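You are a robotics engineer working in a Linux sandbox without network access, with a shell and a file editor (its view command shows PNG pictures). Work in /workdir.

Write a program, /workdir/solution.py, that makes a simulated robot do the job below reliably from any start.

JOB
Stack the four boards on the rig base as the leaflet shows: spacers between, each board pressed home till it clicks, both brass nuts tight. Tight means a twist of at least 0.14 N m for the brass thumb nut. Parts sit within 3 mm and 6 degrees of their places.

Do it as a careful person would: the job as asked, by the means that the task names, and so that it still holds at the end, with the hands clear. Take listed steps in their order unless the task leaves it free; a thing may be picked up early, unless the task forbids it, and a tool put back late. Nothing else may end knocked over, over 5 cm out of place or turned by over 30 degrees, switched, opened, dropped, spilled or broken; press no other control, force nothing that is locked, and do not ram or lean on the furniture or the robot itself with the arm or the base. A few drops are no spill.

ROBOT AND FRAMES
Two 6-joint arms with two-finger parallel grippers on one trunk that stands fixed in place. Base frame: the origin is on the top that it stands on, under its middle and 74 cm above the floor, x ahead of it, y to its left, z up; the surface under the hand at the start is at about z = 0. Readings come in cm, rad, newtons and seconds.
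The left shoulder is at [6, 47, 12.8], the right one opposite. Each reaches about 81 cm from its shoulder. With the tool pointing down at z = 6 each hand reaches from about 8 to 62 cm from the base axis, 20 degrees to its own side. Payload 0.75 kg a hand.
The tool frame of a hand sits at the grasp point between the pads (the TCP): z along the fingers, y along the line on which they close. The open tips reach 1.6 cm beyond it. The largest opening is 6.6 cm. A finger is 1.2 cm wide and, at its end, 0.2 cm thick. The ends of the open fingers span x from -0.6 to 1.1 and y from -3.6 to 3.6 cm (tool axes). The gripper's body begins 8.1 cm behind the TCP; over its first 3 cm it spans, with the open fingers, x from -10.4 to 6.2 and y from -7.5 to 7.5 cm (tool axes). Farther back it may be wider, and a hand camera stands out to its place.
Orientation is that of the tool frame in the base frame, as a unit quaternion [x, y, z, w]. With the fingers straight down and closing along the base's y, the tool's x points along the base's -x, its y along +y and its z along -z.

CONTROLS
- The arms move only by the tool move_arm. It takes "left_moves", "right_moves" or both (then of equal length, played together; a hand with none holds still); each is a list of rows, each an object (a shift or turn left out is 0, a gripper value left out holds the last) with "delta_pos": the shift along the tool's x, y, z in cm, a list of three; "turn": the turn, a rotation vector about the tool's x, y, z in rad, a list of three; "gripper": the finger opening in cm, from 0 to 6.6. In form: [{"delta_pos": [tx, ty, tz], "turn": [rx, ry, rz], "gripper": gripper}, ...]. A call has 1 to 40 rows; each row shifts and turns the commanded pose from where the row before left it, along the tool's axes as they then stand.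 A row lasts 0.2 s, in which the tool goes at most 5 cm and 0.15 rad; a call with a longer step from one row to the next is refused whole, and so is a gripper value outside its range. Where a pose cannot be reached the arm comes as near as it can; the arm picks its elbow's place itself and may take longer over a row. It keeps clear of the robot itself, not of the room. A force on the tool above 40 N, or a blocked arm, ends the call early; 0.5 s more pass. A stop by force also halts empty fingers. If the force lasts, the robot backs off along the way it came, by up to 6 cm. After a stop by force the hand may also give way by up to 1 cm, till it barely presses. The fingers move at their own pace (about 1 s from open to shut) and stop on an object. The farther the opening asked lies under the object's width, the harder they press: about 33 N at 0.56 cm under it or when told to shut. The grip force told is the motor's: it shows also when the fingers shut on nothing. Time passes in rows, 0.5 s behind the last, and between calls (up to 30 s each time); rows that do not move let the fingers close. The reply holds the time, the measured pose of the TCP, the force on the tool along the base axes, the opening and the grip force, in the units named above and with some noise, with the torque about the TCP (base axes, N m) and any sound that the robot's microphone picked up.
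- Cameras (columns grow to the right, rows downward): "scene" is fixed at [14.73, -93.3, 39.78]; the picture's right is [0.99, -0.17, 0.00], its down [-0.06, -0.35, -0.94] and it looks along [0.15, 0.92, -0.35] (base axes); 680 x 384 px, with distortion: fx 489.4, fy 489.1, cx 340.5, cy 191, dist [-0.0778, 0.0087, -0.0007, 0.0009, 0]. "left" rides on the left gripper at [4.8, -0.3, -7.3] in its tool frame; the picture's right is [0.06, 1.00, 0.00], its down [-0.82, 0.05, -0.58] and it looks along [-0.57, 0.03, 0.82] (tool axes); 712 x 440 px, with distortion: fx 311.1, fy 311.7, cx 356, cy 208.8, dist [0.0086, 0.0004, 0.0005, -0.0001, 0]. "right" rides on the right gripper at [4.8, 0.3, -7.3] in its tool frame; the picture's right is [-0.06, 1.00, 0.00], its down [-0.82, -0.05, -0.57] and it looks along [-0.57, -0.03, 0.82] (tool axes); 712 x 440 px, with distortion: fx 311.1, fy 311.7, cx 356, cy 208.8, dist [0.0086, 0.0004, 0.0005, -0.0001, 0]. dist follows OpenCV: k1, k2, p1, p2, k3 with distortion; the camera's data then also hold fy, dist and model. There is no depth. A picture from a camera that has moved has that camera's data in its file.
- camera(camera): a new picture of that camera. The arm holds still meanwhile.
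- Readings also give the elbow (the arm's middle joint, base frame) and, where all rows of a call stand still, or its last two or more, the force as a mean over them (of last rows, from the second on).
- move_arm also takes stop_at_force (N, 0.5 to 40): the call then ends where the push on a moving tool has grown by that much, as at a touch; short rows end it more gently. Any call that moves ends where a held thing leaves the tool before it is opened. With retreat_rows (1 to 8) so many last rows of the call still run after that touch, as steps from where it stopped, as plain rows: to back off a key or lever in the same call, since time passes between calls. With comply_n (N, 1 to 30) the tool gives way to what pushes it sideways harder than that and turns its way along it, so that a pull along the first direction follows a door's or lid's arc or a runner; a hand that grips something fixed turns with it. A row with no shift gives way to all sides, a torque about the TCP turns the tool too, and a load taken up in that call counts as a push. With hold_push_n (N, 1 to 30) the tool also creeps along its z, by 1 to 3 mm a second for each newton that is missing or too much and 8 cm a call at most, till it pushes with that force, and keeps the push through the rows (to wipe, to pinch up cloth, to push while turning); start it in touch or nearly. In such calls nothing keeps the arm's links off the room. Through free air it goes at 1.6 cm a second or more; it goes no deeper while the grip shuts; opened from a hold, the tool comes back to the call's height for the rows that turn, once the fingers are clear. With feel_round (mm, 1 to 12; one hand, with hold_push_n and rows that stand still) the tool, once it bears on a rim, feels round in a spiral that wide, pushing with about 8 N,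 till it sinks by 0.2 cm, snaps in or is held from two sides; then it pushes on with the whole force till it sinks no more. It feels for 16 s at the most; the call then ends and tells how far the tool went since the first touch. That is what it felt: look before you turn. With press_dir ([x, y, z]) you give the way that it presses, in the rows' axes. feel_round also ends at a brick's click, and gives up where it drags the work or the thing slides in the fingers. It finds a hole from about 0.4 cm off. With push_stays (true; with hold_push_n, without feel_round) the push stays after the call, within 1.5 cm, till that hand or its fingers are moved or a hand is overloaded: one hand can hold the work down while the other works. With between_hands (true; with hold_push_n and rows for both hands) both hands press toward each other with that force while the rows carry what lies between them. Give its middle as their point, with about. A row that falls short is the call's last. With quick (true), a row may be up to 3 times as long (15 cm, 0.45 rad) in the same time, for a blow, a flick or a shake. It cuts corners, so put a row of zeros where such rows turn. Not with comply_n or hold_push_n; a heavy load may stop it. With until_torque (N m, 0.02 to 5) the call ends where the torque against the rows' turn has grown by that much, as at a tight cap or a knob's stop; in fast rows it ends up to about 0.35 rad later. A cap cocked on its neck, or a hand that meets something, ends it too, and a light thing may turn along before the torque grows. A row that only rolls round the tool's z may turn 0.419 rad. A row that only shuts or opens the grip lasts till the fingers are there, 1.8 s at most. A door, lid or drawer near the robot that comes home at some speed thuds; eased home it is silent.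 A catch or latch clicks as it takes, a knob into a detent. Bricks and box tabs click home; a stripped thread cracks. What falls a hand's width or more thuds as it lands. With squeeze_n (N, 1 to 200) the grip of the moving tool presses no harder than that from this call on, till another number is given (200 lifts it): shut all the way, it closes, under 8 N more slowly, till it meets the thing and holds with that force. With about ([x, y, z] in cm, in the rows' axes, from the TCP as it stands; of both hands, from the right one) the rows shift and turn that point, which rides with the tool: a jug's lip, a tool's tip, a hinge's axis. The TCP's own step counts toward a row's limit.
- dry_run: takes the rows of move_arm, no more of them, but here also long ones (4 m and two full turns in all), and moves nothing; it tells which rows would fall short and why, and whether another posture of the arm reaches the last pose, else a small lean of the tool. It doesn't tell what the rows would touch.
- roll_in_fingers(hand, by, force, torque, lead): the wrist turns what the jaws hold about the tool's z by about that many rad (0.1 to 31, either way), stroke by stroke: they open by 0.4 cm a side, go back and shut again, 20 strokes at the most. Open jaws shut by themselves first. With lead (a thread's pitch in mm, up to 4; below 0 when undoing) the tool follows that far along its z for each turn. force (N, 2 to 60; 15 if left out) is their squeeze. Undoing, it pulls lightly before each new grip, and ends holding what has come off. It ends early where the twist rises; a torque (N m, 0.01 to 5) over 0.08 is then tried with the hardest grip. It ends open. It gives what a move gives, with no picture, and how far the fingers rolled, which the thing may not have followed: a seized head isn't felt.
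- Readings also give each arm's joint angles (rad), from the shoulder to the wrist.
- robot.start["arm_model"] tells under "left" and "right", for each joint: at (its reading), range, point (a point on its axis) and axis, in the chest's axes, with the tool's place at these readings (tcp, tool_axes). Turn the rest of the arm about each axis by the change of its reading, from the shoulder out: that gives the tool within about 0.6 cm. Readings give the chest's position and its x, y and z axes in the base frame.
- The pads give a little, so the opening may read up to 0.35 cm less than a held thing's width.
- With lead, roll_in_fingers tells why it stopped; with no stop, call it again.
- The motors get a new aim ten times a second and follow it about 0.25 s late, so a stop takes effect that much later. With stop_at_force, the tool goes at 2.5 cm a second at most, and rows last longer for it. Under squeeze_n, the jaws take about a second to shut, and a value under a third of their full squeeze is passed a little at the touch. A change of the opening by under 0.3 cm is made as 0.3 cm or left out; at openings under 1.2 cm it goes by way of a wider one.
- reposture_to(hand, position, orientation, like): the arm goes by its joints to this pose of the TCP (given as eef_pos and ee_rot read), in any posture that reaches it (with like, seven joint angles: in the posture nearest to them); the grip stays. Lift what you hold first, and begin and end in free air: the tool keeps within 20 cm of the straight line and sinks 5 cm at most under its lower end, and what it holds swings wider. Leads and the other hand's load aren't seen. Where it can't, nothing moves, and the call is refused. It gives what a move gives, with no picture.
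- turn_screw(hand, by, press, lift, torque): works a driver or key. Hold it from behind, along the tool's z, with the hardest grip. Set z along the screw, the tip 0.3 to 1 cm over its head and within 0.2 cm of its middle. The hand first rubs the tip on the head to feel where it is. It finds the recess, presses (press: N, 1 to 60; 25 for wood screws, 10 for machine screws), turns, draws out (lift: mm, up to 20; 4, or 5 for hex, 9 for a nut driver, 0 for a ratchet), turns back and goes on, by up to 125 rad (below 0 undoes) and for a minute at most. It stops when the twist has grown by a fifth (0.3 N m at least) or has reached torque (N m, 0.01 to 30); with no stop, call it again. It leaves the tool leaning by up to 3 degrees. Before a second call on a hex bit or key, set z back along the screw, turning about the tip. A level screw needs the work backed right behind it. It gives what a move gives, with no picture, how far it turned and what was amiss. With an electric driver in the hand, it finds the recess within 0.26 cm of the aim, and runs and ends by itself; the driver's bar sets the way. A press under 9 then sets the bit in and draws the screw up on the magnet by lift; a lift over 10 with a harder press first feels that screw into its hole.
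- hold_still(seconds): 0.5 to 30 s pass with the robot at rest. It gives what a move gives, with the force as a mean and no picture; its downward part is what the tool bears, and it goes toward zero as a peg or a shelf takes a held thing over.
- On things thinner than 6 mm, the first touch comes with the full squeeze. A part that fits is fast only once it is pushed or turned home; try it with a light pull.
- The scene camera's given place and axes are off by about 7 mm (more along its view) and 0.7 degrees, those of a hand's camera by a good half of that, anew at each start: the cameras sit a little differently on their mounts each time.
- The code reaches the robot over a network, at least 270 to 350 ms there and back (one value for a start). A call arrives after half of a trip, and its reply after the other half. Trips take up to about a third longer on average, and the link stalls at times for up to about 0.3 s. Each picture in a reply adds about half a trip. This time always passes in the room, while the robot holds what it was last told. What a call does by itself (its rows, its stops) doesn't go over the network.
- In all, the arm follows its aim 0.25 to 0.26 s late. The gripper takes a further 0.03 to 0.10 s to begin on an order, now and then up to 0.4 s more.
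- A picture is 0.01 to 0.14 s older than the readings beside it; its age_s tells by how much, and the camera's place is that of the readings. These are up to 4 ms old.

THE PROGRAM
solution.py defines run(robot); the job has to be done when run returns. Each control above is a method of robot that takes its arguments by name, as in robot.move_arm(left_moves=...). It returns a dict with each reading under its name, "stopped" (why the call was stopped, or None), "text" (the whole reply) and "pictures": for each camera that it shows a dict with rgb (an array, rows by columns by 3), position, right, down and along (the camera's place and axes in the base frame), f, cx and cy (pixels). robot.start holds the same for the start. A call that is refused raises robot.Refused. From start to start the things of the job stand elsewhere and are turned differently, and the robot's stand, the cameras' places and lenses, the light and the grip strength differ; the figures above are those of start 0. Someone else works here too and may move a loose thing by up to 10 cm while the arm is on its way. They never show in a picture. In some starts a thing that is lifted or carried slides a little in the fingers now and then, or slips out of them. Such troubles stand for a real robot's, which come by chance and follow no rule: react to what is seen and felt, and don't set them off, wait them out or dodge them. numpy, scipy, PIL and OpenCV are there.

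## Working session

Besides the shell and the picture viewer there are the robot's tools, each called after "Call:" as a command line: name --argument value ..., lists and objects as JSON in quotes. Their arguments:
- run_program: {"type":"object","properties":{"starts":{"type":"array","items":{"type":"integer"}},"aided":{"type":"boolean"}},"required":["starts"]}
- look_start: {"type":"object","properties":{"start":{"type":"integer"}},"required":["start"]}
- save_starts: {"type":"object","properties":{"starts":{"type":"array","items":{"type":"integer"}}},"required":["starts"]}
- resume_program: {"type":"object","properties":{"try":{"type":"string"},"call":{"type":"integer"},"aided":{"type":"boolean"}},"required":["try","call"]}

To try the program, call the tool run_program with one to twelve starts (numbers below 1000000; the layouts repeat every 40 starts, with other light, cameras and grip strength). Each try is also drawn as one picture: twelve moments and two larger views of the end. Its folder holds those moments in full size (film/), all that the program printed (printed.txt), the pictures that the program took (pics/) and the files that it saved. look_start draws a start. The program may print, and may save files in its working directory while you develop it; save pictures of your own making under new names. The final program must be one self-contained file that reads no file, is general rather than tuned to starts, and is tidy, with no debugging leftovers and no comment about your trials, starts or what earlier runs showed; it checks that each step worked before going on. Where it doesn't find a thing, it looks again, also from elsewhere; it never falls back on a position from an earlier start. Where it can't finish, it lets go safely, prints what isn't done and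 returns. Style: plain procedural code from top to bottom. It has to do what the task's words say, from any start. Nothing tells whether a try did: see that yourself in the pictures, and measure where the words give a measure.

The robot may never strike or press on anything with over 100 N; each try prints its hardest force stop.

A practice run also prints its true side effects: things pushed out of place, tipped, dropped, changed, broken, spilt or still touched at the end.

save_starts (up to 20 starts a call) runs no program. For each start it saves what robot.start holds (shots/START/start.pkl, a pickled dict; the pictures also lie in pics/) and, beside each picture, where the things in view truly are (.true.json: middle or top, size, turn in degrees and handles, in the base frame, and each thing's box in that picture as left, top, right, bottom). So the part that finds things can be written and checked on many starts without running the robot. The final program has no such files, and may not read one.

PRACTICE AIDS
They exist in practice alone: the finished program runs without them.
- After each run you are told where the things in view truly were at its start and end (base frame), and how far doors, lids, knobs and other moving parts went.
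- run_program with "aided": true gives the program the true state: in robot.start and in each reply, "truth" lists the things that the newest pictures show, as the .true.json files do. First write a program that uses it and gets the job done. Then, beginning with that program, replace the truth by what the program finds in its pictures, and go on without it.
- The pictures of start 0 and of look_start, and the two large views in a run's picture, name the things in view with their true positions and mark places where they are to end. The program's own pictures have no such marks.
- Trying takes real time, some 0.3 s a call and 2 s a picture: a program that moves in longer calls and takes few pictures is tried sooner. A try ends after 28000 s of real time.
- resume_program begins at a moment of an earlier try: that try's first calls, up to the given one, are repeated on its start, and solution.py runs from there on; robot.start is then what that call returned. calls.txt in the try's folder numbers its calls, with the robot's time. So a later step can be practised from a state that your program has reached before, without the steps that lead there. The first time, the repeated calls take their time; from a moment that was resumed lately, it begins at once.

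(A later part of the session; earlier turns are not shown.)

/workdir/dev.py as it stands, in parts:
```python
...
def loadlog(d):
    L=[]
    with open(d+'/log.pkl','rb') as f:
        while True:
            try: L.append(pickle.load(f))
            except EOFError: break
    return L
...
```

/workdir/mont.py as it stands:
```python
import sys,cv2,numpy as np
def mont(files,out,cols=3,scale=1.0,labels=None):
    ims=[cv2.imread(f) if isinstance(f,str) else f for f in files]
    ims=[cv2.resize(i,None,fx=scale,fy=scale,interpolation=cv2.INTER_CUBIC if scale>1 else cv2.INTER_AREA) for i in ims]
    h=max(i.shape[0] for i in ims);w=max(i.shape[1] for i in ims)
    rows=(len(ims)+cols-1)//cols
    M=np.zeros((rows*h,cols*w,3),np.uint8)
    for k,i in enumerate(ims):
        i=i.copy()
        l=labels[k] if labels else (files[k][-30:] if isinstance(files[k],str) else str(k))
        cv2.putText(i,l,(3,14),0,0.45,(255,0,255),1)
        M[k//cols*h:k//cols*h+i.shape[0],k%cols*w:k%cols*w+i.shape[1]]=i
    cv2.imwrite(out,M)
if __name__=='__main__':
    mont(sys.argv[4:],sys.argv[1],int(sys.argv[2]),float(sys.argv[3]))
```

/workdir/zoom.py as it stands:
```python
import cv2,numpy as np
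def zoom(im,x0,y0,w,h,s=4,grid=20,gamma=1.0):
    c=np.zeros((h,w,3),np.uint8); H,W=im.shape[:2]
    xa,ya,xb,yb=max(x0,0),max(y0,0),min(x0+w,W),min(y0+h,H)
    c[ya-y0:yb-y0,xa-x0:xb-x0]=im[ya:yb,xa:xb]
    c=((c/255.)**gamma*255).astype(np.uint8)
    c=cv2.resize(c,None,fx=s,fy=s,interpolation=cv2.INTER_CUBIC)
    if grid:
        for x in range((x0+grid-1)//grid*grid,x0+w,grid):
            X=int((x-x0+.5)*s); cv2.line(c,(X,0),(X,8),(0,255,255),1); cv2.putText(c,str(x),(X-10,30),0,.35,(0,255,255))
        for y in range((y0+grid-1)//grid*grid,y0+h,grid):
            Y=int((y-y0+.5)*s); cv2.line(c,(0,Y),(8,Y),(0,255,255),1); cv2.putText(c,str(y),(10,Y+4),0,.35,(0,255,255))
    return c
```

```bash
cd /workdir && cat > tmp/v1.py <<'E'
import sys; sys.path.insert(0,'/workdir')
from dev import *
L=loadlog('runs/016_start0')
for e in L:
    if e[0]=='call' and e[4].get('truth'):
        t=[ (x['centre']) for x in e[4]['truth'] if x['name']=='brass thumb nut']
        print(e[1],e[2],np.round(t,1).tolist(), e[4].get('right_eef_pos'))
E
python3 tmp/v1.py | cut -c1-130
```

```text
1 move_arm [[27.8, -19.2, 0.9], [19.9, -27.4, 0.9]] [28.14, -20.25, 23.8]
2 hold_still [[27.8, -19.2, 0.9], [19.9, -27.4, 0.9]] [28.15, -20.18, 23.84]
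3 camera [[27.8, -19.2, 0.9], [19.9, -27.4, 0.9]] None
4 move_arm [[27.8, -19.2, 0.9], [19.9, -27.4, 0.9]] [31.68, -21.0, 15.57]
5 camera [[27.8, -19.2, 0.9], [19.9, -27.4, 0.9]] None
6 move_arm [[27.8, -19.2, 0.9], [19.9, -27.4, 0.9]] [24.45, -22.55, 13.52]
7 camera [[27.8, -19.2, 0.9], [19.9, -27.4, 0.9]] None
8 move_arm [[27.8, -19.2, 0.9], [19.9, -27.4, 0.9]] [30.39, -17.35, 13.86]
9 camera [[27.8, -19.2, 0.9], [19.9, -27.4, 0.9]] None
10 move_arm [[27.8, -19.2, 0.9], [19.9, -27.4, 0.9]] [35.81, -12.22, 13.94]
11 camera [[27.8, -19.2, 0.9], [19.9, -27.4, 0.9]] None
12 move_arm [[27.8, -19.2, 0.9], [19.9, -27.4, 0.9]] [35.59, -21.33, 13.54]
13 camera [[27.8, -19.2, 0.9], [19.9, -27.4, 0.9]] None
14 move_arm [[27.8, -19.2, 0.9], [19.9, -27.4, 0.9]] [37.44, -22.04, 14.03]
15 camera [[27.8, -19.2, 0.9], [19.9, -27.4, 0.9]] None
16 move_arm [[27.8, -19.2, 0.9], [19.9, -27.4, 0.9]] [33.7, -23.84, 13.7]
17 camera [[27.8, -19.2, 0.9], [19.9, -27.4, 0.9]] None
18 move_arm [[27.8, -19.2, 0.9], [19.9, -27.4, 0.9]] [35.91, -33.75, 14.4]
19 camera [[27.8, -19.2, 0.9], [19.9, -27.4, 0.9]] None
20 move_arm [[27.8, -19.2, 0.9], [19.9, -27.4, 0.9]] [35.39, -23.63, 13.54]
21 camera [[27.8, -19.2, 0.9], [19.9, -27.4, 0.9]] None
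22 move_arm [[27.8, -19.2, 0.9], [19.9, -27.4, 0.9]] [37.87, -23.09, 13.96]
23 camera [[27.8, -19.2, 0.9], [19.9, -27.4, 0.9]] None
24 move_arm [[27.8, -19.2, 0.9], [19.9, -27.4, 0.9]] [35.63, -18.79, 13.77]
25 camera [[27.8, -19.2, 0.9], [19.9, -27.4, 0.9]] None
26 move_arm [[27.8, -19.2, 0.9], [19.9, -27.4, 0.9]] [31.83, -25.06, 25.58]
27 camera [[27.8, -19.2, 0.9], [19.9, -27.4, 0.9]] None
28 move_arm [[27.8, -19.2, 0.9], [19.9, -27.4, 0.9]] [25.59, -11.13, 7.58]
29 camera [[27.8, -19.2, 0.9], [19.9, -27.4, 0.9]] None
30 move_arm [[27.8, -19.2, 0.9], [19.9, -27.4, 0.9]] [25.28, -12.76, 3.74]
31 move_arm [[27.8, -19.2, 0.9], [19.9, -27.4, 0.9]] [25.7, -12.95, 3.43]
32 move_arm [[27.8, -19.2, 0.9], [19.9, -27.4, 0.9]] [25.45, -12.76, 3.42]
33 move_arm [[27.8, -19.2, 0.9], [19.9, -27.4, 0.9]] [25.59, -12.88, 3.41]
34 move_arm [[27.8, -19.2, 0.9], [19.9, -27.4, 0.9]] [25.57, -12.72, 2.05]
35 move_arm [[27.8, -19.2, 0.9], [19.9, -27.4, 0.9]] [25.58, -12.89, 1.88]
36 move_arm [[27.8, -19.2, 0.9], [19.9, -27.4, 0.9]] [25.49, -13.04, 1.68]
37 move_arm [[27.8, -19.2, 0.9], [19.9, -27.4, 0.9]] [25.51, -12.98, 4.08]
38 move_arm [[27.8, -19.2, 0.9], [19.9, -27.4, 0.9]] [35.36, -25.62, 13.61]
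39 camera [[27.8, -19.2, 0.9], [19.9, -27.4, 0.9]] None
40 move_arm [[27.8, -19.2, 0.9], [19.9, -27.4, 0.9]] [35.0, -25.91, 12.08]
41 move_arm [[27.8, -19.2, 0.9], [19.9, -27.4, 0.9]] [35.0, -25.9, 11.6]
42 move_arm [[27.8, -19.2, 0.9], [19.9, -27.4, 0.9]] [35.06, -25.91, 10.8]
43 move_arm [[27.8, -19.2, 0.9], [19.9, -27.4, 0.9]] [35.09, -25.93, 3.89]
44 camera [[27.8, -19.2, 0.9], [19.9, -27.4, 0.9]] None
45 move_arm [[27.8, -19.2, 0.9], [19.9, -27.4, 0.9]] [35.06, -25.99, 3.79]
46 move_arm [[27.8, -19.2, 0.9], [19.9, -27.4, 0.9]] [35.42, -25.94, 12.76]
47 move_arm [[27.8, -19.2, 0.9], [19.9, -27.4, 0.9]] [30.27, -27.65, 7.92]
48 camera [[27.8, -19.2, 0.9], [19.9, -27.4, 0.9]] None
49 move_arm [[27.8, -19.2, 0.9], [19.9, -27.4, 0.9]] [22.1, 0.73, 6.85]
50 camera [[27.8, -19.2, 0.9], [19.9, -27.4, 0.9]] None
51 move_arm [[27.8, -19.2, 0.9], [19.9, -27.4, 0.9]] [21.53, -1.0, 2.69]
52 move_arm [[27.8, -19.2, 0.9], [19.9, -27.4, 0.9]] [21.63, -1.18, 3.12]
53 move_arm [[27.8, -19.2, 0.9], [19.9, -27.4, 0.9]] [21.48, -1.05, 3.43]
54 move_arm [[27.8, -19.2, 0.9], [19.9, -27.4, 0.9]] [21.64, -0.93, 3.73]
55 move_arm [[27.8, -19.2, 0.9], [19.9, -27.4, 0.9]] [21.52, -0.91, 3.42]
56 move_arm [[27.8, -19.2, 0.9], [19.9, -27.4, 0.9]] [21.65, -1.02, 1.84]
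57 move_arm [[27.8, -19.2, 0.9], [19.9, -27.4, 0.9]] [21.64, -1.11, 1.73]
58 move_arm [[27.8, -19.2, 0.9], [19.9, -27.4, 0.9]] [21.63, -1.06, 4.01]
59 move_arm [[27.8, -19.2, 0.9], [19.9, -27.4, 0.9]] [35.38, -17.3, 13.42]
60 camera [[27.8, -19.2, 0.9], [19.9, -27.4, 0.9]] None
61 move_arm [[27.8, -19.2, 0.9], [19.9, -27.4, 0.9]] [34.88, -17.29, 12.43]
62 move_arm [[27.8, -19.2, 0.9], [19.9, -27.4, 0.9]] [34.98, -17.41, 11.8]
63 move_arm [[27.8, -19.2, 0.9], [19.9, -27.4, 0.9]] [34.98, -17.45, 10.61]
64 move_arm [[27.8, -19.2, 0.9], [19.9, -27.4, 0.9]] [34.96, -17.44, 4.05]
65 camera [[27.8, -19.2, 0.9], [19.9, -27.4, 0.9]] None
66 move_arm [[27.8, -19.2, 0.9], [19.9, -27.4, 0.9]] [34.96, -17.45, 3.96]
67 move_arm [[27.8, -19.2, 0.9], [19.9, -27.4, 0.9]] [35.25, -17.14, 12.92]
68 move_arm [[27.8, -19.2, 0.9], [19.9, -27.4, 0.9]] [43.36, -38.0, 9.01]
69 camera [[27.8, -19.2, 0.9], [19.9, -27.4, 0.9]] None
70 move_arm [[27.8, -19.2, 0.9], [19.9, -27.4, 0.9]] [42.86, -36.58, 4.36]
71 move_arm [[27.8, -19.2, 0.9], [19.9, -27.4, 0.9]] [42.78, -36.22, 4.13]
72 move_arm [[27.8, -19.2, 0.9], [19.9, -27.4, 0.9]] [42.8, -36.46, 4.25]
73 move_arm [[27.8, -19.2, 0.9], [19.9, -27.4, 0.9]] [42.69, -36.3, 4.2]
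74 move_arm [[27.8, -19.2, 0.9], [19.9, -27.4, 0.9]] [42.91, -36.25, 1.99]
75 move_arm [[27.8, -19.2, 0.9], [19.9, -27.4, 0.9]] [42.7, -36.38, 1.95]
76 move_arm [[27.8, -19.2, 0.9], [19.9, -27.4, 0.9]] [42.72, -36.41, 1.96]
77 move_arm [[27.8, -19.2, 0.9], [19.9, -27.4, 0.9]] [42.76, -36.42, 4.37]
78 move_arm [[27.8, -19.2, 0.9], [19.9, -27.4, 0.9]] [20.64, -24.63, 20.15]
79 camera [[27.8, -19.2, 0.9], [19.9, -27.4, 0.9]] None
80 move_arm [[27.8, -19.2, 0.9], [19.9, -27.4, 0.9]] [35.03, -21.63, 12.48]
81 camera [[27.8, -19.2, 0.9], [19.9, -27.4, 0.9]] None
82 move_arm [[27.8, -19.2, 0.9], [19.9, -27.4, 0.9]] [35.23, -21.52, 11.09]
83 move_arm [[27.8, -19.2, 0.9], [19.9, -27.4, 0.9]] [35.29, -21.54, 10.89]
84 move_arm [[27.8, -19.2, 0.9], [19.9, -27.4, 0.9]] [35.32, -21.65, 10.74]
85 move_arm [[27.8, -19.2, 0.9], [19.9, -27.4, 0.9]] [35.2, -21.5, 10.87]
86 move_arm [[27.8, -19.2, 0.9], [19.9, -27.4, 0.9]] [35.27, -21.65, 10.74]
87 move_arm [[27.8, -19.2, 0.9], [19.9, -27.4, 0.9]] [35.26, -21.65, 10.93]
88 move_arm [[27.8, -19.2, 0.9], [19.9, -27.4, 0.9]] [35.33, -21.32, 9.81]
89 move_arm [[27.8, -19.2, 0.9], [19.9, -27.4, 0.9]] [35.3, -21.5, 4.9]
90 move_arm [[27.8, -19.2, 0.9], [19.9, -27.4, 0.9]] [35.42, -21.78, 4.75]
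91 move_arm [[27.8, -19.2, 0.9], [19.9, -27.4, 0.9]] [35.29, -20.72, 13.4]
92 camera [[27.8, -19.2, 0.9], [19.9, -27.4, 0.9]] None
93 move_arm [[27.8, -19.2, 0.9], [19.9, -27.4, 0.9]] [35.21, -20.66, 13.42]
94 move_arm [[27.8, -19.2, 0.9], [19.9, -27.4, 0.9]] [35.63, -21.22, 7.16]
95 move_arm [[27.8, -19.2, 0.9], [19.9, -27.4, 0.9]] [35.41, -21.39, 6.01]
96 move_arm [[27.8, -19.2, 0.9], [19.9, -27.4, 0.9]] [35.41, -21.42, 5.59]
97 move_arm [[27.8, -19.2, 0.9], [19.9, -27.4, 0.9]] [35.18, -21.46, 8.32]
98 move_arm [[27.8, -19.2, 0.9], [19.9, -27.4, 0.9]] [27.62, -22.64, 8.01]
99 camera [[27.8, -19.2, 0.9], [19.9, -27.4, 0.9]] None
100 move_arm [[27.8, -19.2, 0.9], [19.9, -27.4, 0.9]] [29.35, -27.22, 6.93]
101 camera [[27.8, -19.2, 0.9], [19.9, -27.4, 0.9]] None
102 move_arm [[27.8, -19.2, 0.9], [19.9, -27.4, 0.9]] [28.1, -28.48, 3.84]
103 move_arm [[27.8, -19.2, 0.9], [19.9, -27.4, 0.9]] [28.31, -28.55, 3.42]
104 move_arm [[27.8, -19.2, 0.9], [19.9, -27.4, 0.9]] [28.21, -28.56, 1.77]
105 move_arm [[27.8, -19.2, 0.9], [19.9, -27.4, 0.9]] [28.12, -28.6, 1.71]
106 move_arm [[27.8, -19.2, 0.9], [19.9, -27.4, 0.9]] [28.28, -28.38, 4.36]
107 move_arm [[27.8, -19.2, 0.9], [19.9, -27.4, 0.9]] [35.25, -25.64, 13.65]
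108 camera [[27.8, -19.2, 0.9], [19.9, -27.4, 0.9]] None
109 move_arm [[27.8, -19.2, 0.9], [19.9, -27.4, 0.9]] [35.05, -25.88, 12.23]
110 move_arm [[27.8, -19.2, 0.9], [19.9, -27.4, 0.9]] [35.02, -25.93, 11.67]
111 move_arm [[27.8, -19.2, 0.9], [19.9, -27.4, 0.9]] [35.1, -25.76, 11.64]
112 move_arm [[27.8, -19.2, 0.9], [19.9, -27.4, 0.9]] [35.11, -25.88, 11.74]
113 move_arm [[27.8, -19.2, 0.9], [19.9, -27.4, 0.9]] [35.11, -25.88, 10.69]
114 move_arm [[27.8, -19.2, 0.9], [19.9, -27.4, 0.9]] [35.06, -25.88, 5.51]
115 camera [[27.8, -19.2, 0.9], [19.9, -27.4, 0.9]] None
116 move_arm [[27.8, -19.2, 0.9], [19.9, -27.4, 0.9]] [35.01, -25.85, 5.47]
117 move_arm [[27.8, -19.2, 0.9], [19.9, -27.4, 0.9]] [35.23, -25.74, 12.96]
118 move_arm [[27.8, -19.2, 0.9], [19.9, -27.4, 0.9]] [27.63, -22.98, 7.95]
119 camera [[27.8, -19.2, 0.9], [19.9, -27.4, 0.9]] None
120 move_arm [[27.8, -19.2, 0.9], [19.9, -27.4, 0.9]] [25.71, -23.59, 3.71]
121 move_arm [[27.8, -19.2, 0.9], [19.9, -27.4, 0.9]] [25.46, -23.47, 3.3]
122 move_arm [[27.8, -19.2, 0.9], [19.9, -27.4, 0.9]] [25.63, -23.36, 3.79]
123 move_arm [[27.8, -19.2, 0.9], [19.9, -27.4, 0.9]] [25.46, -23.44, 3.32]
124 move_arm [[27.8, -19.2, 0.9], [19.9, -27.4, 0.9]] [25.75, -23.3, 3.62]
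125 move_arm [[27.8, -19.2, 0.9], [19.9, -27.4, 0.9]] [25.62, -23.5, 3.48]
126 move_arm [[27.8, -19.2, 0.9], [19.9, -27.4, 0.9]] [25.47, -23.49, 1.8]
127 move_arm [[27.8, -19.2, 0.9], [19.9, -27.4, 0.9]] [25.5, -23.54, 1.74]
128 move_arm [[27.8, -19.2, 0.9], [19.9, -27.4, 0.9]] [25.59, -23.34, 4.36]
129 move_arm [[27.8, -19.2, 0.9], [19.9, -27.4, 0.9]] [35.3, -17.39, 13.44]
130 camera [[27.8, -19.2, 0.9], [19.9, -27.4, 0.9]] None
131 move_arm [[27.8, -19.2, 0.9], [19.9, -27.4, 0.9]] [35.28, -17.22, 12.5]
132 move_arm [[27.8, -19.2, 0.9], [19.9, -27.4, 0.9]] [35.04, -17.31, 11.63]
133 move_arm [[27.8, -19.2, 0.9], [19.9, -27.4, 0.9]] [35.12, -17.54, 11.55]
134 move_arm [[27.8, -19.2, 0.9], [19.9, -27.4, 0.9]] [34.98, -17.34, 11.87]
135 move_arm [[27.8, -19.2, 0.9], [19.9, -27.4, 0.9]] [35.11, -17.42, 11.81]
136 move_arm [[27.8, -19.2, 0.9], [19.9, -27.4, 0.9]] [35.1, -17.48, 10.73]
137 move_arm [[27.8, -19.2, 0.9], [19.9, -27.4, 0.9]] [35.1, -17.43, 5.59]
138 camera [[27.8, -19.2, 0.9], [19.9, -27.4, 0.9]] None
139 move_arm [[27.8, -19.2, 0.9], [19.9, -27.4, 0.9]] [35.03, -17.44, 5.47]
140 move_arm [[27.8, -19.2, 0.9], [19.9, -27.4, 0.9]] [35.14, -17.39, 12.82]
141 move_arm [[27.8, -19.2, 0.9], [19.9, -27.4, 0.9]] [33.6, -5.29, 9.39]
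142 camera [[27.8, -19.2, 0.9], [19.9, -27.4, 0.9]] None
143 move_arm [[27.8, -19.2, 0.9], [19.9, -27.4, 0.9]] [23.96, -33.58, 23.46]
144 camera [[27.8, -19.2, 0.9], [19.9, -27.4, 0.9]] None
145 move_arm [[27.8, -19.2, 0.9], [19.9, -27.4, 0.9]] [23.92, -7.66, 23.49]
146 camera [[27.8, -19.2, 0.9], [19.9, -27.4, 0.9]] None
147 move_arm [[27.8, -19.2, 0.9], [19.9, -27.4, 0.9]] [33.12, -5.4, 8.37]
148 camera [[27.8, -19.2, 0.9], [19.9, -27.4, 0.9]] None
149 move_arm [[27.8, -19.2, 0.9], [19.9, -27.4, 0.9]] [33.38, -4.44, 3.95]
150 move_arm [[27.8, -19.2, 0.9], [19.9, -27.4, 0.9]] [33.22, -3.96, 4.16]
151 move_arm [[27.8, -19.2, 0.9], [19.9, -27.4, 0.9]] [33.33, -3.73, 1.97]
152 move_arm [[27.8, -19.2, 0.9], [19.9, -27.4, 0.9]] [33.19, -3.92, 1.94]
153 move_arm [[27.8, -19.2, 0.9], [19.9, -27.4, 0.9]] [33.14, -4.05, 1.9]
154 move_arm [[27.8, -19.2, 0.9], [19.9, -27.4, 0.9]] [33.07, -4.18, 4.04]
155 move_arm [[27.8, -19.2, 0.9], [19.9, -27.4, 0.9]] [20.19, -24.42, 20.48]
156 camera [[27.8, -19.2, 0.9], [19.9, -27.4, 0.9]] None
157 move_arm [[27.8, -19.2, 0.9], [19.9, -27.4, 0.9]] [35.25, -21.64, 12.4]
158 camera [[27.8, -19.2, 0.9], [19.9, -27.4, 0.9]] None
159 move_arm [[27.8, -19.2, 0.9], [19.9, -27.4, 0.9]] [35.36, -21.57, 11.26]
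160 move_arm [[27.8, -19.2, 0.9], [19.9, -27.4, 0.9]] [35.36, -21.6, 10.76]
161 move_arm [[27.8, -19.2, 0.9], [19.9, -27.4, 0.9]] [35.37, -21.47, 9.95]
162 move_arm [[27.8, -19.2, 0.9], [19.9, -27.4, 0.9]] [35.36, -21.47, 6.44]
163 move_arm [[27.8, -19.2, 0.9], [19.9, -27.4, 0.9]] [35.35, -21.86, 6.19]
164 move_arm [[27.8, -19.2, 0.9], [19.9, -27.4, 0.9]] [35.57, -20.72, 13.5]
165 camera [[27.8, -19.2, 0.9], [19.9, -27.4, 0.9]] None
166 move_arm [[27.8, -19.2, 0.9], [19.9, -27.4, 0.9]] [35.58, -20.72, 13.5]
167 move_arm [[27.8, -19.2, 0.9], [19.9, -27.4, 0.9]] [35.6, -21.32, 8.73]
168 move_arm [[27.8, -19.2, 0.9], [19.9, -27.4, 0.9]] [35.42, -21.41, 7.63]
169 move_arm [[27.8, -19.2, 0.9], [19.9, -27.4, 0.9]] [35.34, -21.38, 6.77]
170 move_arm [[27.8, -19.2, 0.9], [19.9, -27.4, 0.9]] [35.12, -21.63, 9.23]
171 move_arm [[27.8, -19.2, 0.9], [19.9, -27.4, 0.9]] [20.5, -32.69, 7.42]
172 camera [[27.8, -19.2, 0.9], [19.9, -27.4, 0.9]] None
173 move_arm [[27.8, -19.2, 0.9], [19.9, -27.4, 0.9]] [18.56, -19.97, 7.0]
174 camera [[27.8, -19.2, 0.9], [19.9, -27.4, 0.9]] None
175 move_arm [[27.8, -19.2, 0.9], [19.9, -27.4, 0.9]] [17.76, -21.29, 3.84]
176 move_arm [[27.8, -19.2, 0.9], [19.9, -27.4, 0.9]] [17.73, -21.29, 3.43]
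177 move_arm [[27.8, -19.2, 0.9], [19.9, -27.4, 0.9]] [17.89, -21.4, 1.88]
178 move_arm [[27.8, -19.2, 0.9], [19.9, -27.4, 0.9]] [17.88, -21.39, 1.84]
179 move_arm [[27.8, -19.2, 0.9], [19.9, -27.4, 0.9]] [17.92, -21.2, 4.57]
180 move_arm [[27.8, -19.2, 0.9], [19.9, -27.4, 0.9]] [35.43, -25.6, 13.5]
181 camera [[27.8, -19.2, 0.9], [19.9, -27.4, 0.9]] None
182 move_arm [[27.8, -19.2, 0.9], [19.9, -27.4, 0.9]] [35.27, -25.82, 12.28]
183 move_arm [[27.8, -19.2, 0.9], [19.9, -27.4, 0.9]] [35.28, -25.94, 11.83]
184 move_arm [[27.8, -19.2, 0.9], [19.9, -27.4, 0.9]] [35.21, -25.89, 10.76]
185 move_arm [[27.8, -19.2, 0.9], [19.9, -27.4, 0.9]] [35.22, -25.94, 7.19]
186 camera [[27.8, -19.2, 0.9], [19.9, -27.4, 0.9]] None
187 move_arm [[27.8, -19.2, 0.9], [19.9, -27.4, 0.9]] [35.23, -26.02, 7.1]
188 move_arm [[27.8, -19.2, 0.9], [19.9, -27.4, 0.9]] [35.37, -25.91, 12.96]
189 move_arm [[27.8, -19.2, 0.9], [19.9, -27.4, 0.9]] [18.16, -25.74, 7.57]
190 camera [[27.8, -19.2, 0.9], [19.9, -27.4, 0.9]] None
191 move_arm [[27.8, -19.2, 0.9], [19.9, -27.4, 0.9]] [19.77, -15.88, 6.77]
192 camera [[27.8, -19.2, 0.9], [19.9, -27.4, 0.9]] None
193 move_arm [[27.8, -19.2, 0.9], [19.9, -27.4, 0.9]] [18.89, -17.69, 3.68]
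194 move_arm [[27.8, -19.2, 0.9], [19.9, -27.4, 0.9]] [19.0, -17.41, 3.52]
195 move_arm [[27.8, -19.2, 0.9], [19.9, -27.4, 0.9]] [18.88, -17.71, 3.55]
196 move_arm [[27.8, -19.2, 0.9], [19.9, -27.4, 0.9]] [18.89, -17.66, 3.38]
197 move_arm [[27.8, -19.2, 0.9], [19.9, -27.4, 0.9]] [18.87, -17.78, 1.8]
198 move_arm [[27.8, -19.2, 0.9], [19.9, -27.4, 0.9]] [18.86, -17.71, 1.81]
199 move_arm [[27.8, -19.2, 0.9], [19.9, -27.4, 0.9]] [18.89, -17.73, 1.82]
200 move_arm [[27.8, -19.2, 0.9], [19.9, -27.4, 0.9]] [18.94, -17.59, 4.38]
201 move_arm [[27.8, -19.2, 0.9], [19.9, -27.4, 0.9]] [35.19, -17.4, 13.86]
202 camera [[27.8, -19.2, 0.9], [19.9, -27.4, 0.9]] None
203 move_arm [[27.8, -19.2, 0.9], [19.9, -27.4, 0.9]] [34.87, -17.39, 12.38]
204 move_arm [[27.8, -19.2, 0.9], [19.9, -27.4, 0.9]] [35.0, -17.51, 11.66]
205 move_arm [[27.8, -19.2, 0.9], [19.9, -27.4, 0.9]] [34.97, -17.54, 11.63]
206 move_arm [[27.8, -19.2, 0.9], [19.9, -27.4, 0.9]] [34.98, -17.37, 12.09]
207 move_arm [[27.8, -19.2, 0.9], [19.9, -27.4, 0.9]] [34.84, -17.71, 11.48]
208 move_arm [[27.8, -19.2, 0.9], [19.9, -27.4, 0.9]] [35.02, -17.21, 11.89]
209 move_arm [[27.8, -19.2, 0.9], [19.9, -27.4, 0.9]] [35.11, -17.27, 11.46]
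210 move_arm [[27.8, -19.2, 0.9], [19.9, -27.4, 0.9]] [34.98, -17.44, 7.05]
211 move_arm [[27.8, -19.2, 0.9], [19.9, -27.4, 0.9]] [34.91, -17.48, 7.33]
212 camera [[27.8, -19.2, 0.9], [19.9, -27.4, 0.9]] None
213 move_arm [[27.8, -19.2, 0.9], [19.9, -27.4, 0.9]] [34.81, -17.61, 7.38]
214 move_arm [[27.8, -19.2, 0.9], [19.9, -27.4, 0.9]] [34.86, -17.57, 13.15]
215 move_arm [[27.8, -19.2, 0.9], [19.9, -27.4, 0.9]] [34.59, -39.77, 8.77]
216 camera [[27.8, -19.2, 0.9], [19.9, -27.4, 0.9]] None
217 move_arm [[27.8, -19.2, 0.9], [19.9, -27.4, 0.9]] [34.07, -38.4, 4.59]
218 move_arm [[27.8, -19.2, 0.9], [19.9, -27.4, 0.9]] [34.27, -38.27, 4.22]
219 move_arm [[27.8, -19.2, 0.9], [19.9, -27.4, 0.9]] [34.05, -38.33, 4.29]
220 move_arm [[27.8, -19.2, 0.9], [19.9, -27.4, 0.9]] [34.14, -38.24, 4.06]
221 move_arm [[27.8, -19.2, 0.9], [19.9, -27.4, 0.9]] [34.21, -38.29, 1.97]
222 move_arm [[27.8, -19.2, 0.9], [19.9, -27.4, 0.9]] [34.21, -38.34, 1.85]
223 move_arm [[27.8, -19.2, 0.9], [19.9, -27.4, 0.9]] [34.21, -38.31, 4.36]
224 move_arm [[27.8, -19.2, 0.9], [19.9, -27.4, 0.9]] [20.45, -24.87, 19.61]
225 camera [[27.8, -19.2, 0.9], [19.9, -27.4, 0.9]] None
226 move_arm [[27.8, -19.2, 0.9], [19.9, -27.4, 0.9]] [35.24, -21.23, 12.92]
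227 camera [[27.8, -19.2, 0.9], [19.9, -27.4, 0.9]] None
228 move_arm [[27.8, -19.2, 0.9], [19.9, -27.4, 0.9]] [35.25, -21.69, 11.02]
229 move_arm [[27.8, -19.2, 0.9], [19.9, -27.4, 0.9]] [35.29, -21.7, 10.62]
230 move_arm [[27.8, -19.2, 0.9], [19.9, -27.4, 0.9]] [35.31, -21.33, 9.83]
231 move_arm [[27.8, -19.2, 0.9], [19.9, -27.4, 0.9]] [35.32, -21.49, 8.02]
232 move_arm [[27.8, -19.2, 0.9], [19.9, -27.4, 0.9]] [35.36, -21.76, 7.89]
233 move_arm [[27.8, -19.2, 0.9], [19.9, -27.4, 0.9]] [35.34, -20.87, 13.39]
234 camera [[27.8, -19.2, 0.9], [19.9, -27.4, 0.9]] None
235 move_arm [[27.8, -19.2, 0.9], [19.9, -27.4, 0.9]] [35.34, -20.78, 13.42]
236 move_arm [[27.8, -19.2, 0.9], [19.9, -27.4, 0.9]] [35.5, -21.3, 10.45]
237 move_arm [[27.8, -19.2, 0.9], [19.9, -27.4, 0.9]] [35.3, -21.43, 9.35]
238 move_arm [[27.8, -19.2, 0.9], [19.9, -27.4, 0.9]] [35.33, -21.44, 8.96]
239 move_arm [[27.8, -19.2, 0.9], [19.9, -27.4, 0.9]] [35.07, -21.63, 11.54]
240 move_arm [[27.8, -19.2, 0.9], [19.9, -27.4, 0.9]] [23.95, -33.31, 24.32]
241 camera [[27.8, -19.2, 0.9], [19.9, -27.4, 0.9]] None
242 move_arm [[27.8, -19.2, 0.9], [19.9, -27.4, 0.9]] [24.23, -7.86, 23.68]
243 camera [[27.8, -19.2, 0.9], [19.9, -27.4, 0.9]] None
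244 move_arm [[27.8, -19.2, 0.9], [19.9, -27.4, 0.9]] [14.5, -29.04, 23.84]
245 camera [[27.8, -19.2, 0.9], [19.9, -27.4, 0.9]] None
246 move_arm [[27.8, -19.2, 0.9], [21.1, -26.3, 0.9]] [17.53, -25.91, 7.17]
247 camera [[27.8, -19.2, 0.9], [24.9, -22.6, 0.9]] None
248 move_arm [[27.8, -19.2, 0.9], [24.9, -22.6, 0.9]] [16.4, -27.22, 3.74]
249 move_arm [[27.8, -19.2, 0.9], [24.9, -22.6, 0.9]] [16.21, -27.02, 3.49]
250 move_arm [[27.8, -19.2, 0.9], [24.9, -22.6, 0.9]] [16.32, -27.01, 1.94]
251 move_arm [[27.8, -19.2, 0.9], [24.9, -22.6, 0.9]] [16.28, -27.06, 1.77]
252 move_arm [[27.8, -19.2, 0.9], [24.9, -22.6, 0.9]] [16.34, -26.95, 4.4]
253 move_arm [[27.8, -19.2, 0.9], [24.9, -22.6, 0.9]] [35.38, -25.61, 13.49]
254 camera [[27.8, -19.2, 0.9], [24.9, -22.6, 0.9]] None
255 move_arm [[27.8, -19.2, 0.9], [24.9, -22.6, 0.9]] [35.24, -25.78, 12.27]
256 move_arm [[27.8, -19.2, 0.9], [24.9, -22.6, 0.9]] [35.11, -25.97, 11.74]
257 move_arm [[27.8, -19.2, 0.9], [24.9, -22.6, 0.9]] [35.25, -25.84, 11.64]
258 move_arm [[27.8, -19.2, 0.9], [24.9, -22.6, 0.9]] [35.11, -25.93, 11.66]
259 move_arm [[27.8, -19.2, 0.9], [24.9, -22.6, 0.9]] [35.34, -25.83, 11.77]
260 move_arm [[27.8, -19.2, 0.9], [24.9, -22.6, 0.9]] [35.14, -25.95, 11.66]
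261 move_arm [[27.8, -19.2, 0.9], [24.9, -22.6, 0.9]] [35.26, -25.88, 10.72]
262 move_arm [[27.8, -19.2, 0.9], [24.9, -22.6, 0.9]] [35.24, -25.89, 8.73]
263 camera [[27.8, -19.2, 0.9], [24.9, -22.6, 0.9]] None
264 move_arm [[27.8, -19.2, 0.9], [24.9, -22.6, 0.9]] [35.14, -25.84, 8.65]
265 move_arm [[27.8, -19.2, 0.9], [24.9, -22.6, 0.9]] [35.24, -25.76, 12.89]
266 move_arm [[27.8, -19.2, 0.9], [24.9, -22.6, 0.9]] [20.67, -32.99, 7.49]
267 camera [[27.8, -19.2, 0.9], [24.9, -22.6, 0.9]] None
268 move_arm [[27.8, -19.2, 0.9], [24.9, -22.6, 0.9]] [18.89, -34.28, 3.7]
269 move_arm [[27.8, -19.2, 0.9], [24.9, -22.6, 0.9]] [18.95, -34.34, 3.49]
270 move_arm [[27.8, -19.2, 0.9], [24.9, -22.6, 0.9]] [18.89, -34.13, 1.92]
271 move_arm [[27.8, -19.2, 0.9], [24.9, -22.6, 0.9]] [18.91, -34.48, 1.77]
272 move_arm [[27.8, -19.2, 0.9], [24.9, -22.6, 0.9]] [18.81, -34.54, 1.76]
273 move_arm [[27.8, -19.2, 0.9], [24.9, -22.6, 0.9]] [19.1, -34.35, 4.42]
274 move_arm [[27.8, -19.2, 0.9], [24.9, -22.6, 0.9]] [35.17, -17.85, 13.31]
275 camera [[27.8, -19.2, 0.9], [24.9, -22.6, 0.9]] None
276 move_arm [[27.8, -19.2, 0.9], [24.9, -22.6, 0.9]] [34.94, -17.21, 12.48]
277 move_arm [[27.8, -19.2, 0.9], [24.9, -22.6, 0.9]] [35.07, -17.52, 11.83]
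278 move_arm [[27.8, -19.2, 0.9], [24.9, -22.6, 0.9]] [34.71, -17.56, 11.56]
279 move_arm [[27.8, -19.2, 0.9], [24.9, -22.6, 0.9]] [34.78, -17.48, 11.72]
280 move_arm [[27.8, -19.2, 0.9], [24.9, -22.6, 0.9]] [35.0, -17.41, 11.8]
281 move_arm [[27.8, -19.2, 0.9], [24.9, -22.6, 0.9]] [34.95, -17.44, 11.86]
282 move_arm [[27.8, -19.2, 0.9], [24.9, -22.6, 0.9]] [34.94, -17.37, 10.83]
283 move_arm [[27.8, -19.2, 0.9], [24.9, -22.6, 0.9]] [34.94, -17.37, 9.06]
284 camera [[27.8, -19.2, 0.9], [24.9, -22.6, 0.9]] None
285 move_arm [[27.8, -19.2, 0.9], [24.9, -22.6, 0.9]] [34.9, -17.39, 8.95]
286 move_arm [[27.8, -19.2, 0.9], [24.9, -22.6, 0.9]] [34.98, -17.32, 13.03]
287 move_arm [[27.8, -19.2, 0.9], [24.9, -22.6, 0.9]] [42.58, -8.42, 9.48]
288 camera [[27.8, -19.2, 0.9], [24.9, -22.6, 0.9]] None
289 move_arm [[27.8, -19.2, 0.9], [24.9, -22.6, 0.9]] [41.72, -6.82, 4.32]
290 move_arm [[27.8, -19.2, 0.9], [24.9, -22.6, 0.9]] [41.81, -6.61, 4.27]
291 move_arm [[27.8, -19.2, 0.9], [24.9, -22.6, 0.9]] [41.83, -6.82, 3.86]
292 move_arm [[27.8, -19.2, 0.9], [24.9, -22.6, 0.9]] [41.83, -6.8, 4.07]
293 move_arm [[27.8, -19.2, 0.9], [24.9, -22.6, 0.9]] [42.11, -6.81, 2.25]
294 move_arm [[27.8, -19.2, 0.9], [24.9, -22.6, 0.9]] [41.62, -6.97, 1.74]
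295 move_arm [[27.8, -19.2, 0.9], [24.9, -22.6, 0.9]] [41.55, -6.91, 1.71]
296 move_arm [[27.8, -19.2, 0.9], [24.9, -22.6, 0.9]] [41.65, -6.7, 3.92]
297 move_arm [[27.8, -19.2, 0.9], [24.9, -22.6, 0.9]] [20.18, -24.44, 20.48]
298 camera [[27.8, -19.2, 0.9], [24.9, -22.6, 0.9]] None
299 move_arm [[27.8, -19.2, 0.9], [24.9, -22.6, 0.9]] [35.09, -21.58, 11.97]
300 camera [[27.8, -19.2, 0.9], [24.9, -22.6, 0.9]] None
301 move_arm [[27.8, -19.2, 0.9], [24.9, -22.6, 0.9]] [35.44, -21.69, 10.98]
302 move_arm [[27.8, -19.2, 0.9], [24.9, -22.6, 0.9]] [35.4, -21.75, 10.59]
303 move_arm [[27.8, -19.2, 0.9], [24.9, -22.6, 0.9]] [35.4, -21.6, 9.63]
304 move_arm [[27.8, -19.2, 0.9], [24.9, -22.6, 0.9]] [35.41, -21.59, 9.6]
305 move_arm [[27.8, -19.2, 0.9], [24.9, -22.6, 0.9]] [35.42, -21.83, 9.42]
306 move_arm [[27.8, -19.2, 0.9], [24.9, -22.6, 0.9]] [35.37, -20.79, 13.24]
307 camera [[27.8, -19.2, 0.9], [24.9, -22.6, 0.9]] None
308 move_arm [[27.8, -19.2, 0.9], [24.9, -22.6, 0.9]] [35.39, -20.73, 13.33]
309 move_arm [[27.8, -19.2, 0.9], [24.9, -22.6, 0.9]] [35.44, -21.48, 12.15]
310 move_arm [[27.8, -19.2, 0.9], [24.9, -22.6, 0.9]] [35.4, -21.35, 10.97]
311 move_arm [[27.8, -19.2, 0.9], [24.9, -22.6, 0.9]] [35.39, -21.39, 10.16]
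312 move_arm [[27.8, -19.2, 0.9], [24.9, -22.6, 0.9]] [35.17, -21.47, 12.49]
313 move_arm [[27.8, -19.2, 0.9], [24.9, -22.6, 0.9]] [21.43, -24.91, 7.81]
314 camera [[27.8, -19.2, 0.9], [24.9, -22.6, 0.9]] None
315 move_arm [[27.8, -19.2, 0.9], [24.9, -22.6, 0.9]] [29.17, -18.94, 6.83]
316 camera [[27.8, -19.2, 0.9], [24.9, -22.6, 0.9]] None
317 move_arm [[27.8, -19.2, 0.9], [24.9, -22.6, 0.9]] [28.19, -19.09, 4.06]
318 move_arm [[27.8, -19.2, 0.9], [24.9, -22.6, 0.9]] [27.83, -18.85, 3.71]
319 move_arm [[27.8, -19.2, 0.9], [24.9, -22.6, 0.9]] [27.92, -18.95, 3.78]
320 move_arm [[27.8, -19.2, 0.9], [24.9, -22.6, 0.9]] [28.01, -18.82, 2.11]
321 move_arm [[27.8, -19.2, 0.9], [24.9, -22.6, 0.9]] [27.99, -18.8, 2.05]
322 move_arm [[27.7, -19.2, 3.4], [24.9, -22.6, 0.9]] [27.92, -18.8, 4.56]
323 move_arm [[35.1, -26.0, 12.5], [24.9, -22.6, 0.9]] [35.43, -25.67, 13.74]
324 camera [[35.1, -26.0, 12.5], [24.9, -22.6, 0.9]] None
325 move_arm [[34.8, -26.2, 11.3], [24.9, -22.6, 0.9]] [35.04, -25.89, 12.5]
326 move_arm [[34.8, -26.2, 10.7], [24.9, -22.6, 0.9]] [35.11, -25.88, 11.97]
327 move_arm [[34.7, -26.4, 10.8], [24.9, -22.6, 0.9]] [35.01, -26.05, 12.05]
328 move_arm [[35.1, -26.2, 10.8], [24.9, -22.6, 0.9]] [35.38, -25.85, 12.06]
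329 move_arm [[34.8, -26.2, 10.8], [24.9, -22.6, 0.9]] [35.04, -25.87, 12.07]
330 move_arm [[34.9, -26.3, 10.8], [24.9, -22.6, 0.9]] [35.13, -25.94, 12.03]
331 move_arm [[34.9, -26.2, 9.9], [24.9, -22.6, 0.9]] [35.16, -25.86, 11.17]
332 move_arm [[34.9, -26.2, 9.9], [24.9, -22.6, 0.9]] [35.08, -25.89, 11.03]
333 move_arm [[34.9, -26.2, 9.9], [24.9, -22.6, 0.9]] [34.86, -26.18, 10.9]
334 move_arm [[34.9, -26.2, 9.9], [24.9, -22.6, 0.9]] [34.96, -26.13, 10.91]
335 camera [[34.9, -26.2, 9.9], [24.9, -22.6, 0.9]] None
336 move_arm [[34.9, -26.2, 9.9], [24.9, -22.6, 0.9]] [34.56, -25.96, 10.91]
337 move_arm [[34.9, -26.2, 9.9], [24.9, -22.6, 0.9]] [34.52, -25.93, 10.91]
338 move_arm [[34.9, -26.2, 9.9], [24.9, -22.6, 0.9]] [34.71, -26.03, 10.76]
339 move_arm [[34.9, -26.2, 9.9], [24.9, -22.6, 0.9]] [34.51, -26.11, 10.76]
340 move_arm [[34.9, -26.2, 9.9], [24.9, -22.6, 0.9]] [34.52, -26.04, 10.89]
341 camera [[34.9, -26.2, 9.9], [24.9, -22.6, 0.9]] None
342 move_arm [[34.9, -26.2, 9.9], [24.9, -22.6, 0.9]] [34.52, -25.93, 10.93]
343 move_arm [[34.9, -26.2, 9.8], [24.9, -22.6, 0.9]] [34.69, -26.08, 10.79]
344 move_arm [[34.9, -26.2, 9.8], [24.9, -22.6, 0.9]] [34.51, -25.96, 10.85]
345 move_arm [[34.9, -26.2, 9.8], [24.9, -22.6, 0.9]] [34.54, -25.93, 10.96]
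346 camera [[34.9, -26.2, 9.8], [24.9, -22.6, 0.9]] None
347 move_arm [[34.9, -26.2, 9.8], [24.9, -22.6, 0.9]] [34.53, -25.94, 10.98]
348 move_arm [[34.9, -26.2, 9.7], [24.9, -22.6, 0.9]] [34.7, -26.02, 10.84]
349 move_arm [[34.9, -26.2, 9.7], [24.9, -22.6, 0.9]] [34.58, -26.0, 10.85]
350 move_arm [[34.9, -26.2, 9.7], [24.9, -22.6, 0.9]] [34.57, -25.93, 11.02]
351 camera [[34.9, -26.2, 9.7], [24.9, -22.6, 0.9]] None
352 move_arm [[34.9, -26.2, 9.7], [24.9, -22.6, 0.9]] [34.72, -25.92, 10.93]
353 move_arm [[34.9, -26.2, 9.7], [24.9, -22.6, 0.9]] [34.73, -25.87, 11.04]
354 move_arm [[34.9, -26.2, 9.7], [24.9, -22.6, 0.9]] [34.77, -25.92, 10.92]
355 move_arm [[34.9, -26.2, 9.7], [24.9, -22.6, 0.9]] [34.75, -25.93, 10.94]
356 move_arm [[34.9, -26.2, 9.7], [24.9, -22.6, 0.9]] [34.73, -25.9, 11.08]
357 camera [[34.9, -26.2, 9.7], [24.9, -22.6, 0.9]] None
358 move_arm [[34.9, -26.2, 9.7], [24.9, -22.6, 0.9]] [34.87, -25.99, 10.73]
359 move_arm [[34.9, -26.2, 9.7], [24.9, -22.6, 0.9]] [34.75, -25.86, 11.13]
360 move_arm [[34.9, -26.2, 9.7], [24.9, -22.6, 0.9]] [34.57, -26.06, 10.82]
361 move_arm [[34.9, -26.2, 9.7], [24.9, -22.6, 0.9]] [34.53, -25.95, 10.82]
362 move_arm [[34.9, -26.2, 9.6], [24.9, -22.6, 0.9]] [34.73, -26.02, 10.74]
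363 move_arm [[34.9, -26.2, 9.6], [24.9, -22.6, 0.9]] [34.46, -26.11, 10.74]
364 move_arm [[34.9, -26.2, 9.6], [24.9, -22.6, 0.9]] [34.62, -26.04, 10.85]
365 camera [[34.9, -26.2, 9.6], [24.9, -22.6, 0.9]] None
366 move_arm [[34.9, -26.2, 9.6], [24.9, -22.6, 0.9]] [34.57, -25.94, 10.84]
367 move_arm [[34.9, -26.2, 9.5], [24.9, -22.6, 0.9]] [34.71, -26.0, 10.73]
368 move_arm [[34.9, -26.2, 9.5], [24.9, -22.6, 0.9]] [34.53, -26.02, 10.77]
369 move_arm [[34.9, -26.2, 9.5], [24.9, -22.6, 0.9]] [34.63, -25.97, 10.95]
370 camera [[34.9, -26.2, 9.5], [24.9, -22.6, 0.9]] None
371 move_arm [[34.9, -26.2, 9.5], [24.9, -22.6, 0.9]] [34.68, -25.9, 10.97]
372 move_arm [[34.9, -26.2, 9.5], [24.9, -22.6, 0.9]] [34.76, -25.61, 10.88]
373 move_arm [[34.9, -26.2, 9.5], [24.9, -22.6, 0.9]] [34.48, -25.8, 10.9]
374 move_arm [[34.9, -26.2, 9.5], [24.9, -22.6, 0.9]] [34.63, -25.91, 11.02]
375 camera [[34.9, -26.2, 9.5], [24.9, -22.6, 0.9]] None
376 move_arm [[34.9, -26.2, 9.5], [24.9, -22.6, 0.9]] [34.82, -26.1, 11.0]
377 move_arm [[34.9, -26.2, 9.5], [24.9, -22.6, 0.9]] [34.73, -25.9, 11.02]
378 move_arm [[34.7, -26.2, 9.5], [24.9, -22.6, 0.9]] [35.72, -26.73, 10.97]
379 move_arm [[34.7, -26.2, 9.5], [24.9, -22.6, 0.9]] [35.48, -26.73, 11.01]
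380 move_arm [[34.7, -26.2, 9.5], [24.9, -22.6, 0.9]] [35.62, -26.6, 15.17]
381 move_arm [[34.7, -26.2, 9.5], [24.9, -22.6, 0.9]] [27.26, -21.22, 7.96]
382 camera [[34.7, -26.2, 9.5], [24.9, -22.6, 0.9]] None
383 move_arm [[34.7, -26.2, 9.5], [24.9, -22.6, 0.9]] [23.63, -33.42, 23.47]
384 camera [[34.7, -26.2, 9.5], [24.9, -22.6, 0.9]] None
385 move_arm [[34.7, -26.2, 9.5], [24.9, -22.6, 0.9]] [27.44, -21.75, 7.48]
386 camera [[34.7, -26.2, 9.5], [24.9, -22.6, 0.9]] None
387 move_arm [[34.7, -26.2, 9.5], [24.9, -22.6, 0.9]] [23.92, -33.3, 23.25]
388 camera [[34.7, -26.2, 9.5], [24.9, -22.6, 0.9]] None
389 move_arm [[34.7, -26.2, 9.5], [24.9, -22.6, 0.9]] [27.39, -21.49, 7.79]
390 camera [[34.7, -26.2, 9.5], [24.9, -22.6, 0.9]] None
391 move_arm [[34.7, -26.2, 9.5], [24.9, -22.6, 0.9]] [23.63, -33.57, 23.35]
392 camera [[34.7, -26.2, 9.5], [24.9, -22.6, 0.9]] None
393 move_arm [[34.7, -26.2, 9.5], [24.9, -22.6, 0.9]] [27.77, -21.39, 7.74]
394 camera [[34.7, -26.2, 9.5], [24.9, -22.6, 0.9]] None
395 move_arm [[34.7, -26.2, 9.5], [24.9, -22.6, 0.9]] [23.7, -33.26, 23.16]
396 camera [[34.7, -26.2, 9.5], [24.9, -22.6, 0.9]] None
397 move_arm [[34.7, -26.2, 9.5], [24.9, -22.6, 0.9]] [27.59, -21.66, 7.78]
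398 camera [[34.7, -26.2, 9.5], [24.9, -22.6, 0.9]] None
399 move_arm [[34.7, -26.2, 9.5], [24.9, -22.6, 0.9]] [23.61, -33.61, 23.27]
400 camera [[34.7, -26.2, 9.5], [24.9, -22.6, 0.9]] None
401 move_arm [[34.7, -26.2, 9.5], [24.9, -22.6, 0.9]] [27.49, -21.56, 7.62]
402 camera [[34.7, -26.2, 9.5], [24.9, -22.6, 0.9]] None
403 move_arm [[34.7, -26.2, 9.5], [24.9, -22.6, 0.9]] [23.79, -33.4, 23.25]
404 camera [[34.7, -26.2, 9.5], [24.9, -22.6, 0.9]] None
405 move_arm [[34.7, -26.2, 9.5], [24.9, -22.6, 0.9]] [27.26, -21.64, 7.67]
406 camera [[34.7, -26.2, 9.5], [24.9, -22.6, 0.9]] None
407 move_arm [[34.7, -26.2, 9.5], [24.9, -22.6, 0.9]] [23.91, -33.41, 23.15]
408 camera [[34.7, -26.2, 9.5], [24.9, -22.6, 0.9]] None
409 move_arm [[34.7, -26.2, 9.5], [24.9, -22.6, 0.9]] [27.37, -21.68, 7.76]
410 camera [[34.7, -26.2, 9.5], [24.9, -22.6, 0.9]] None
```

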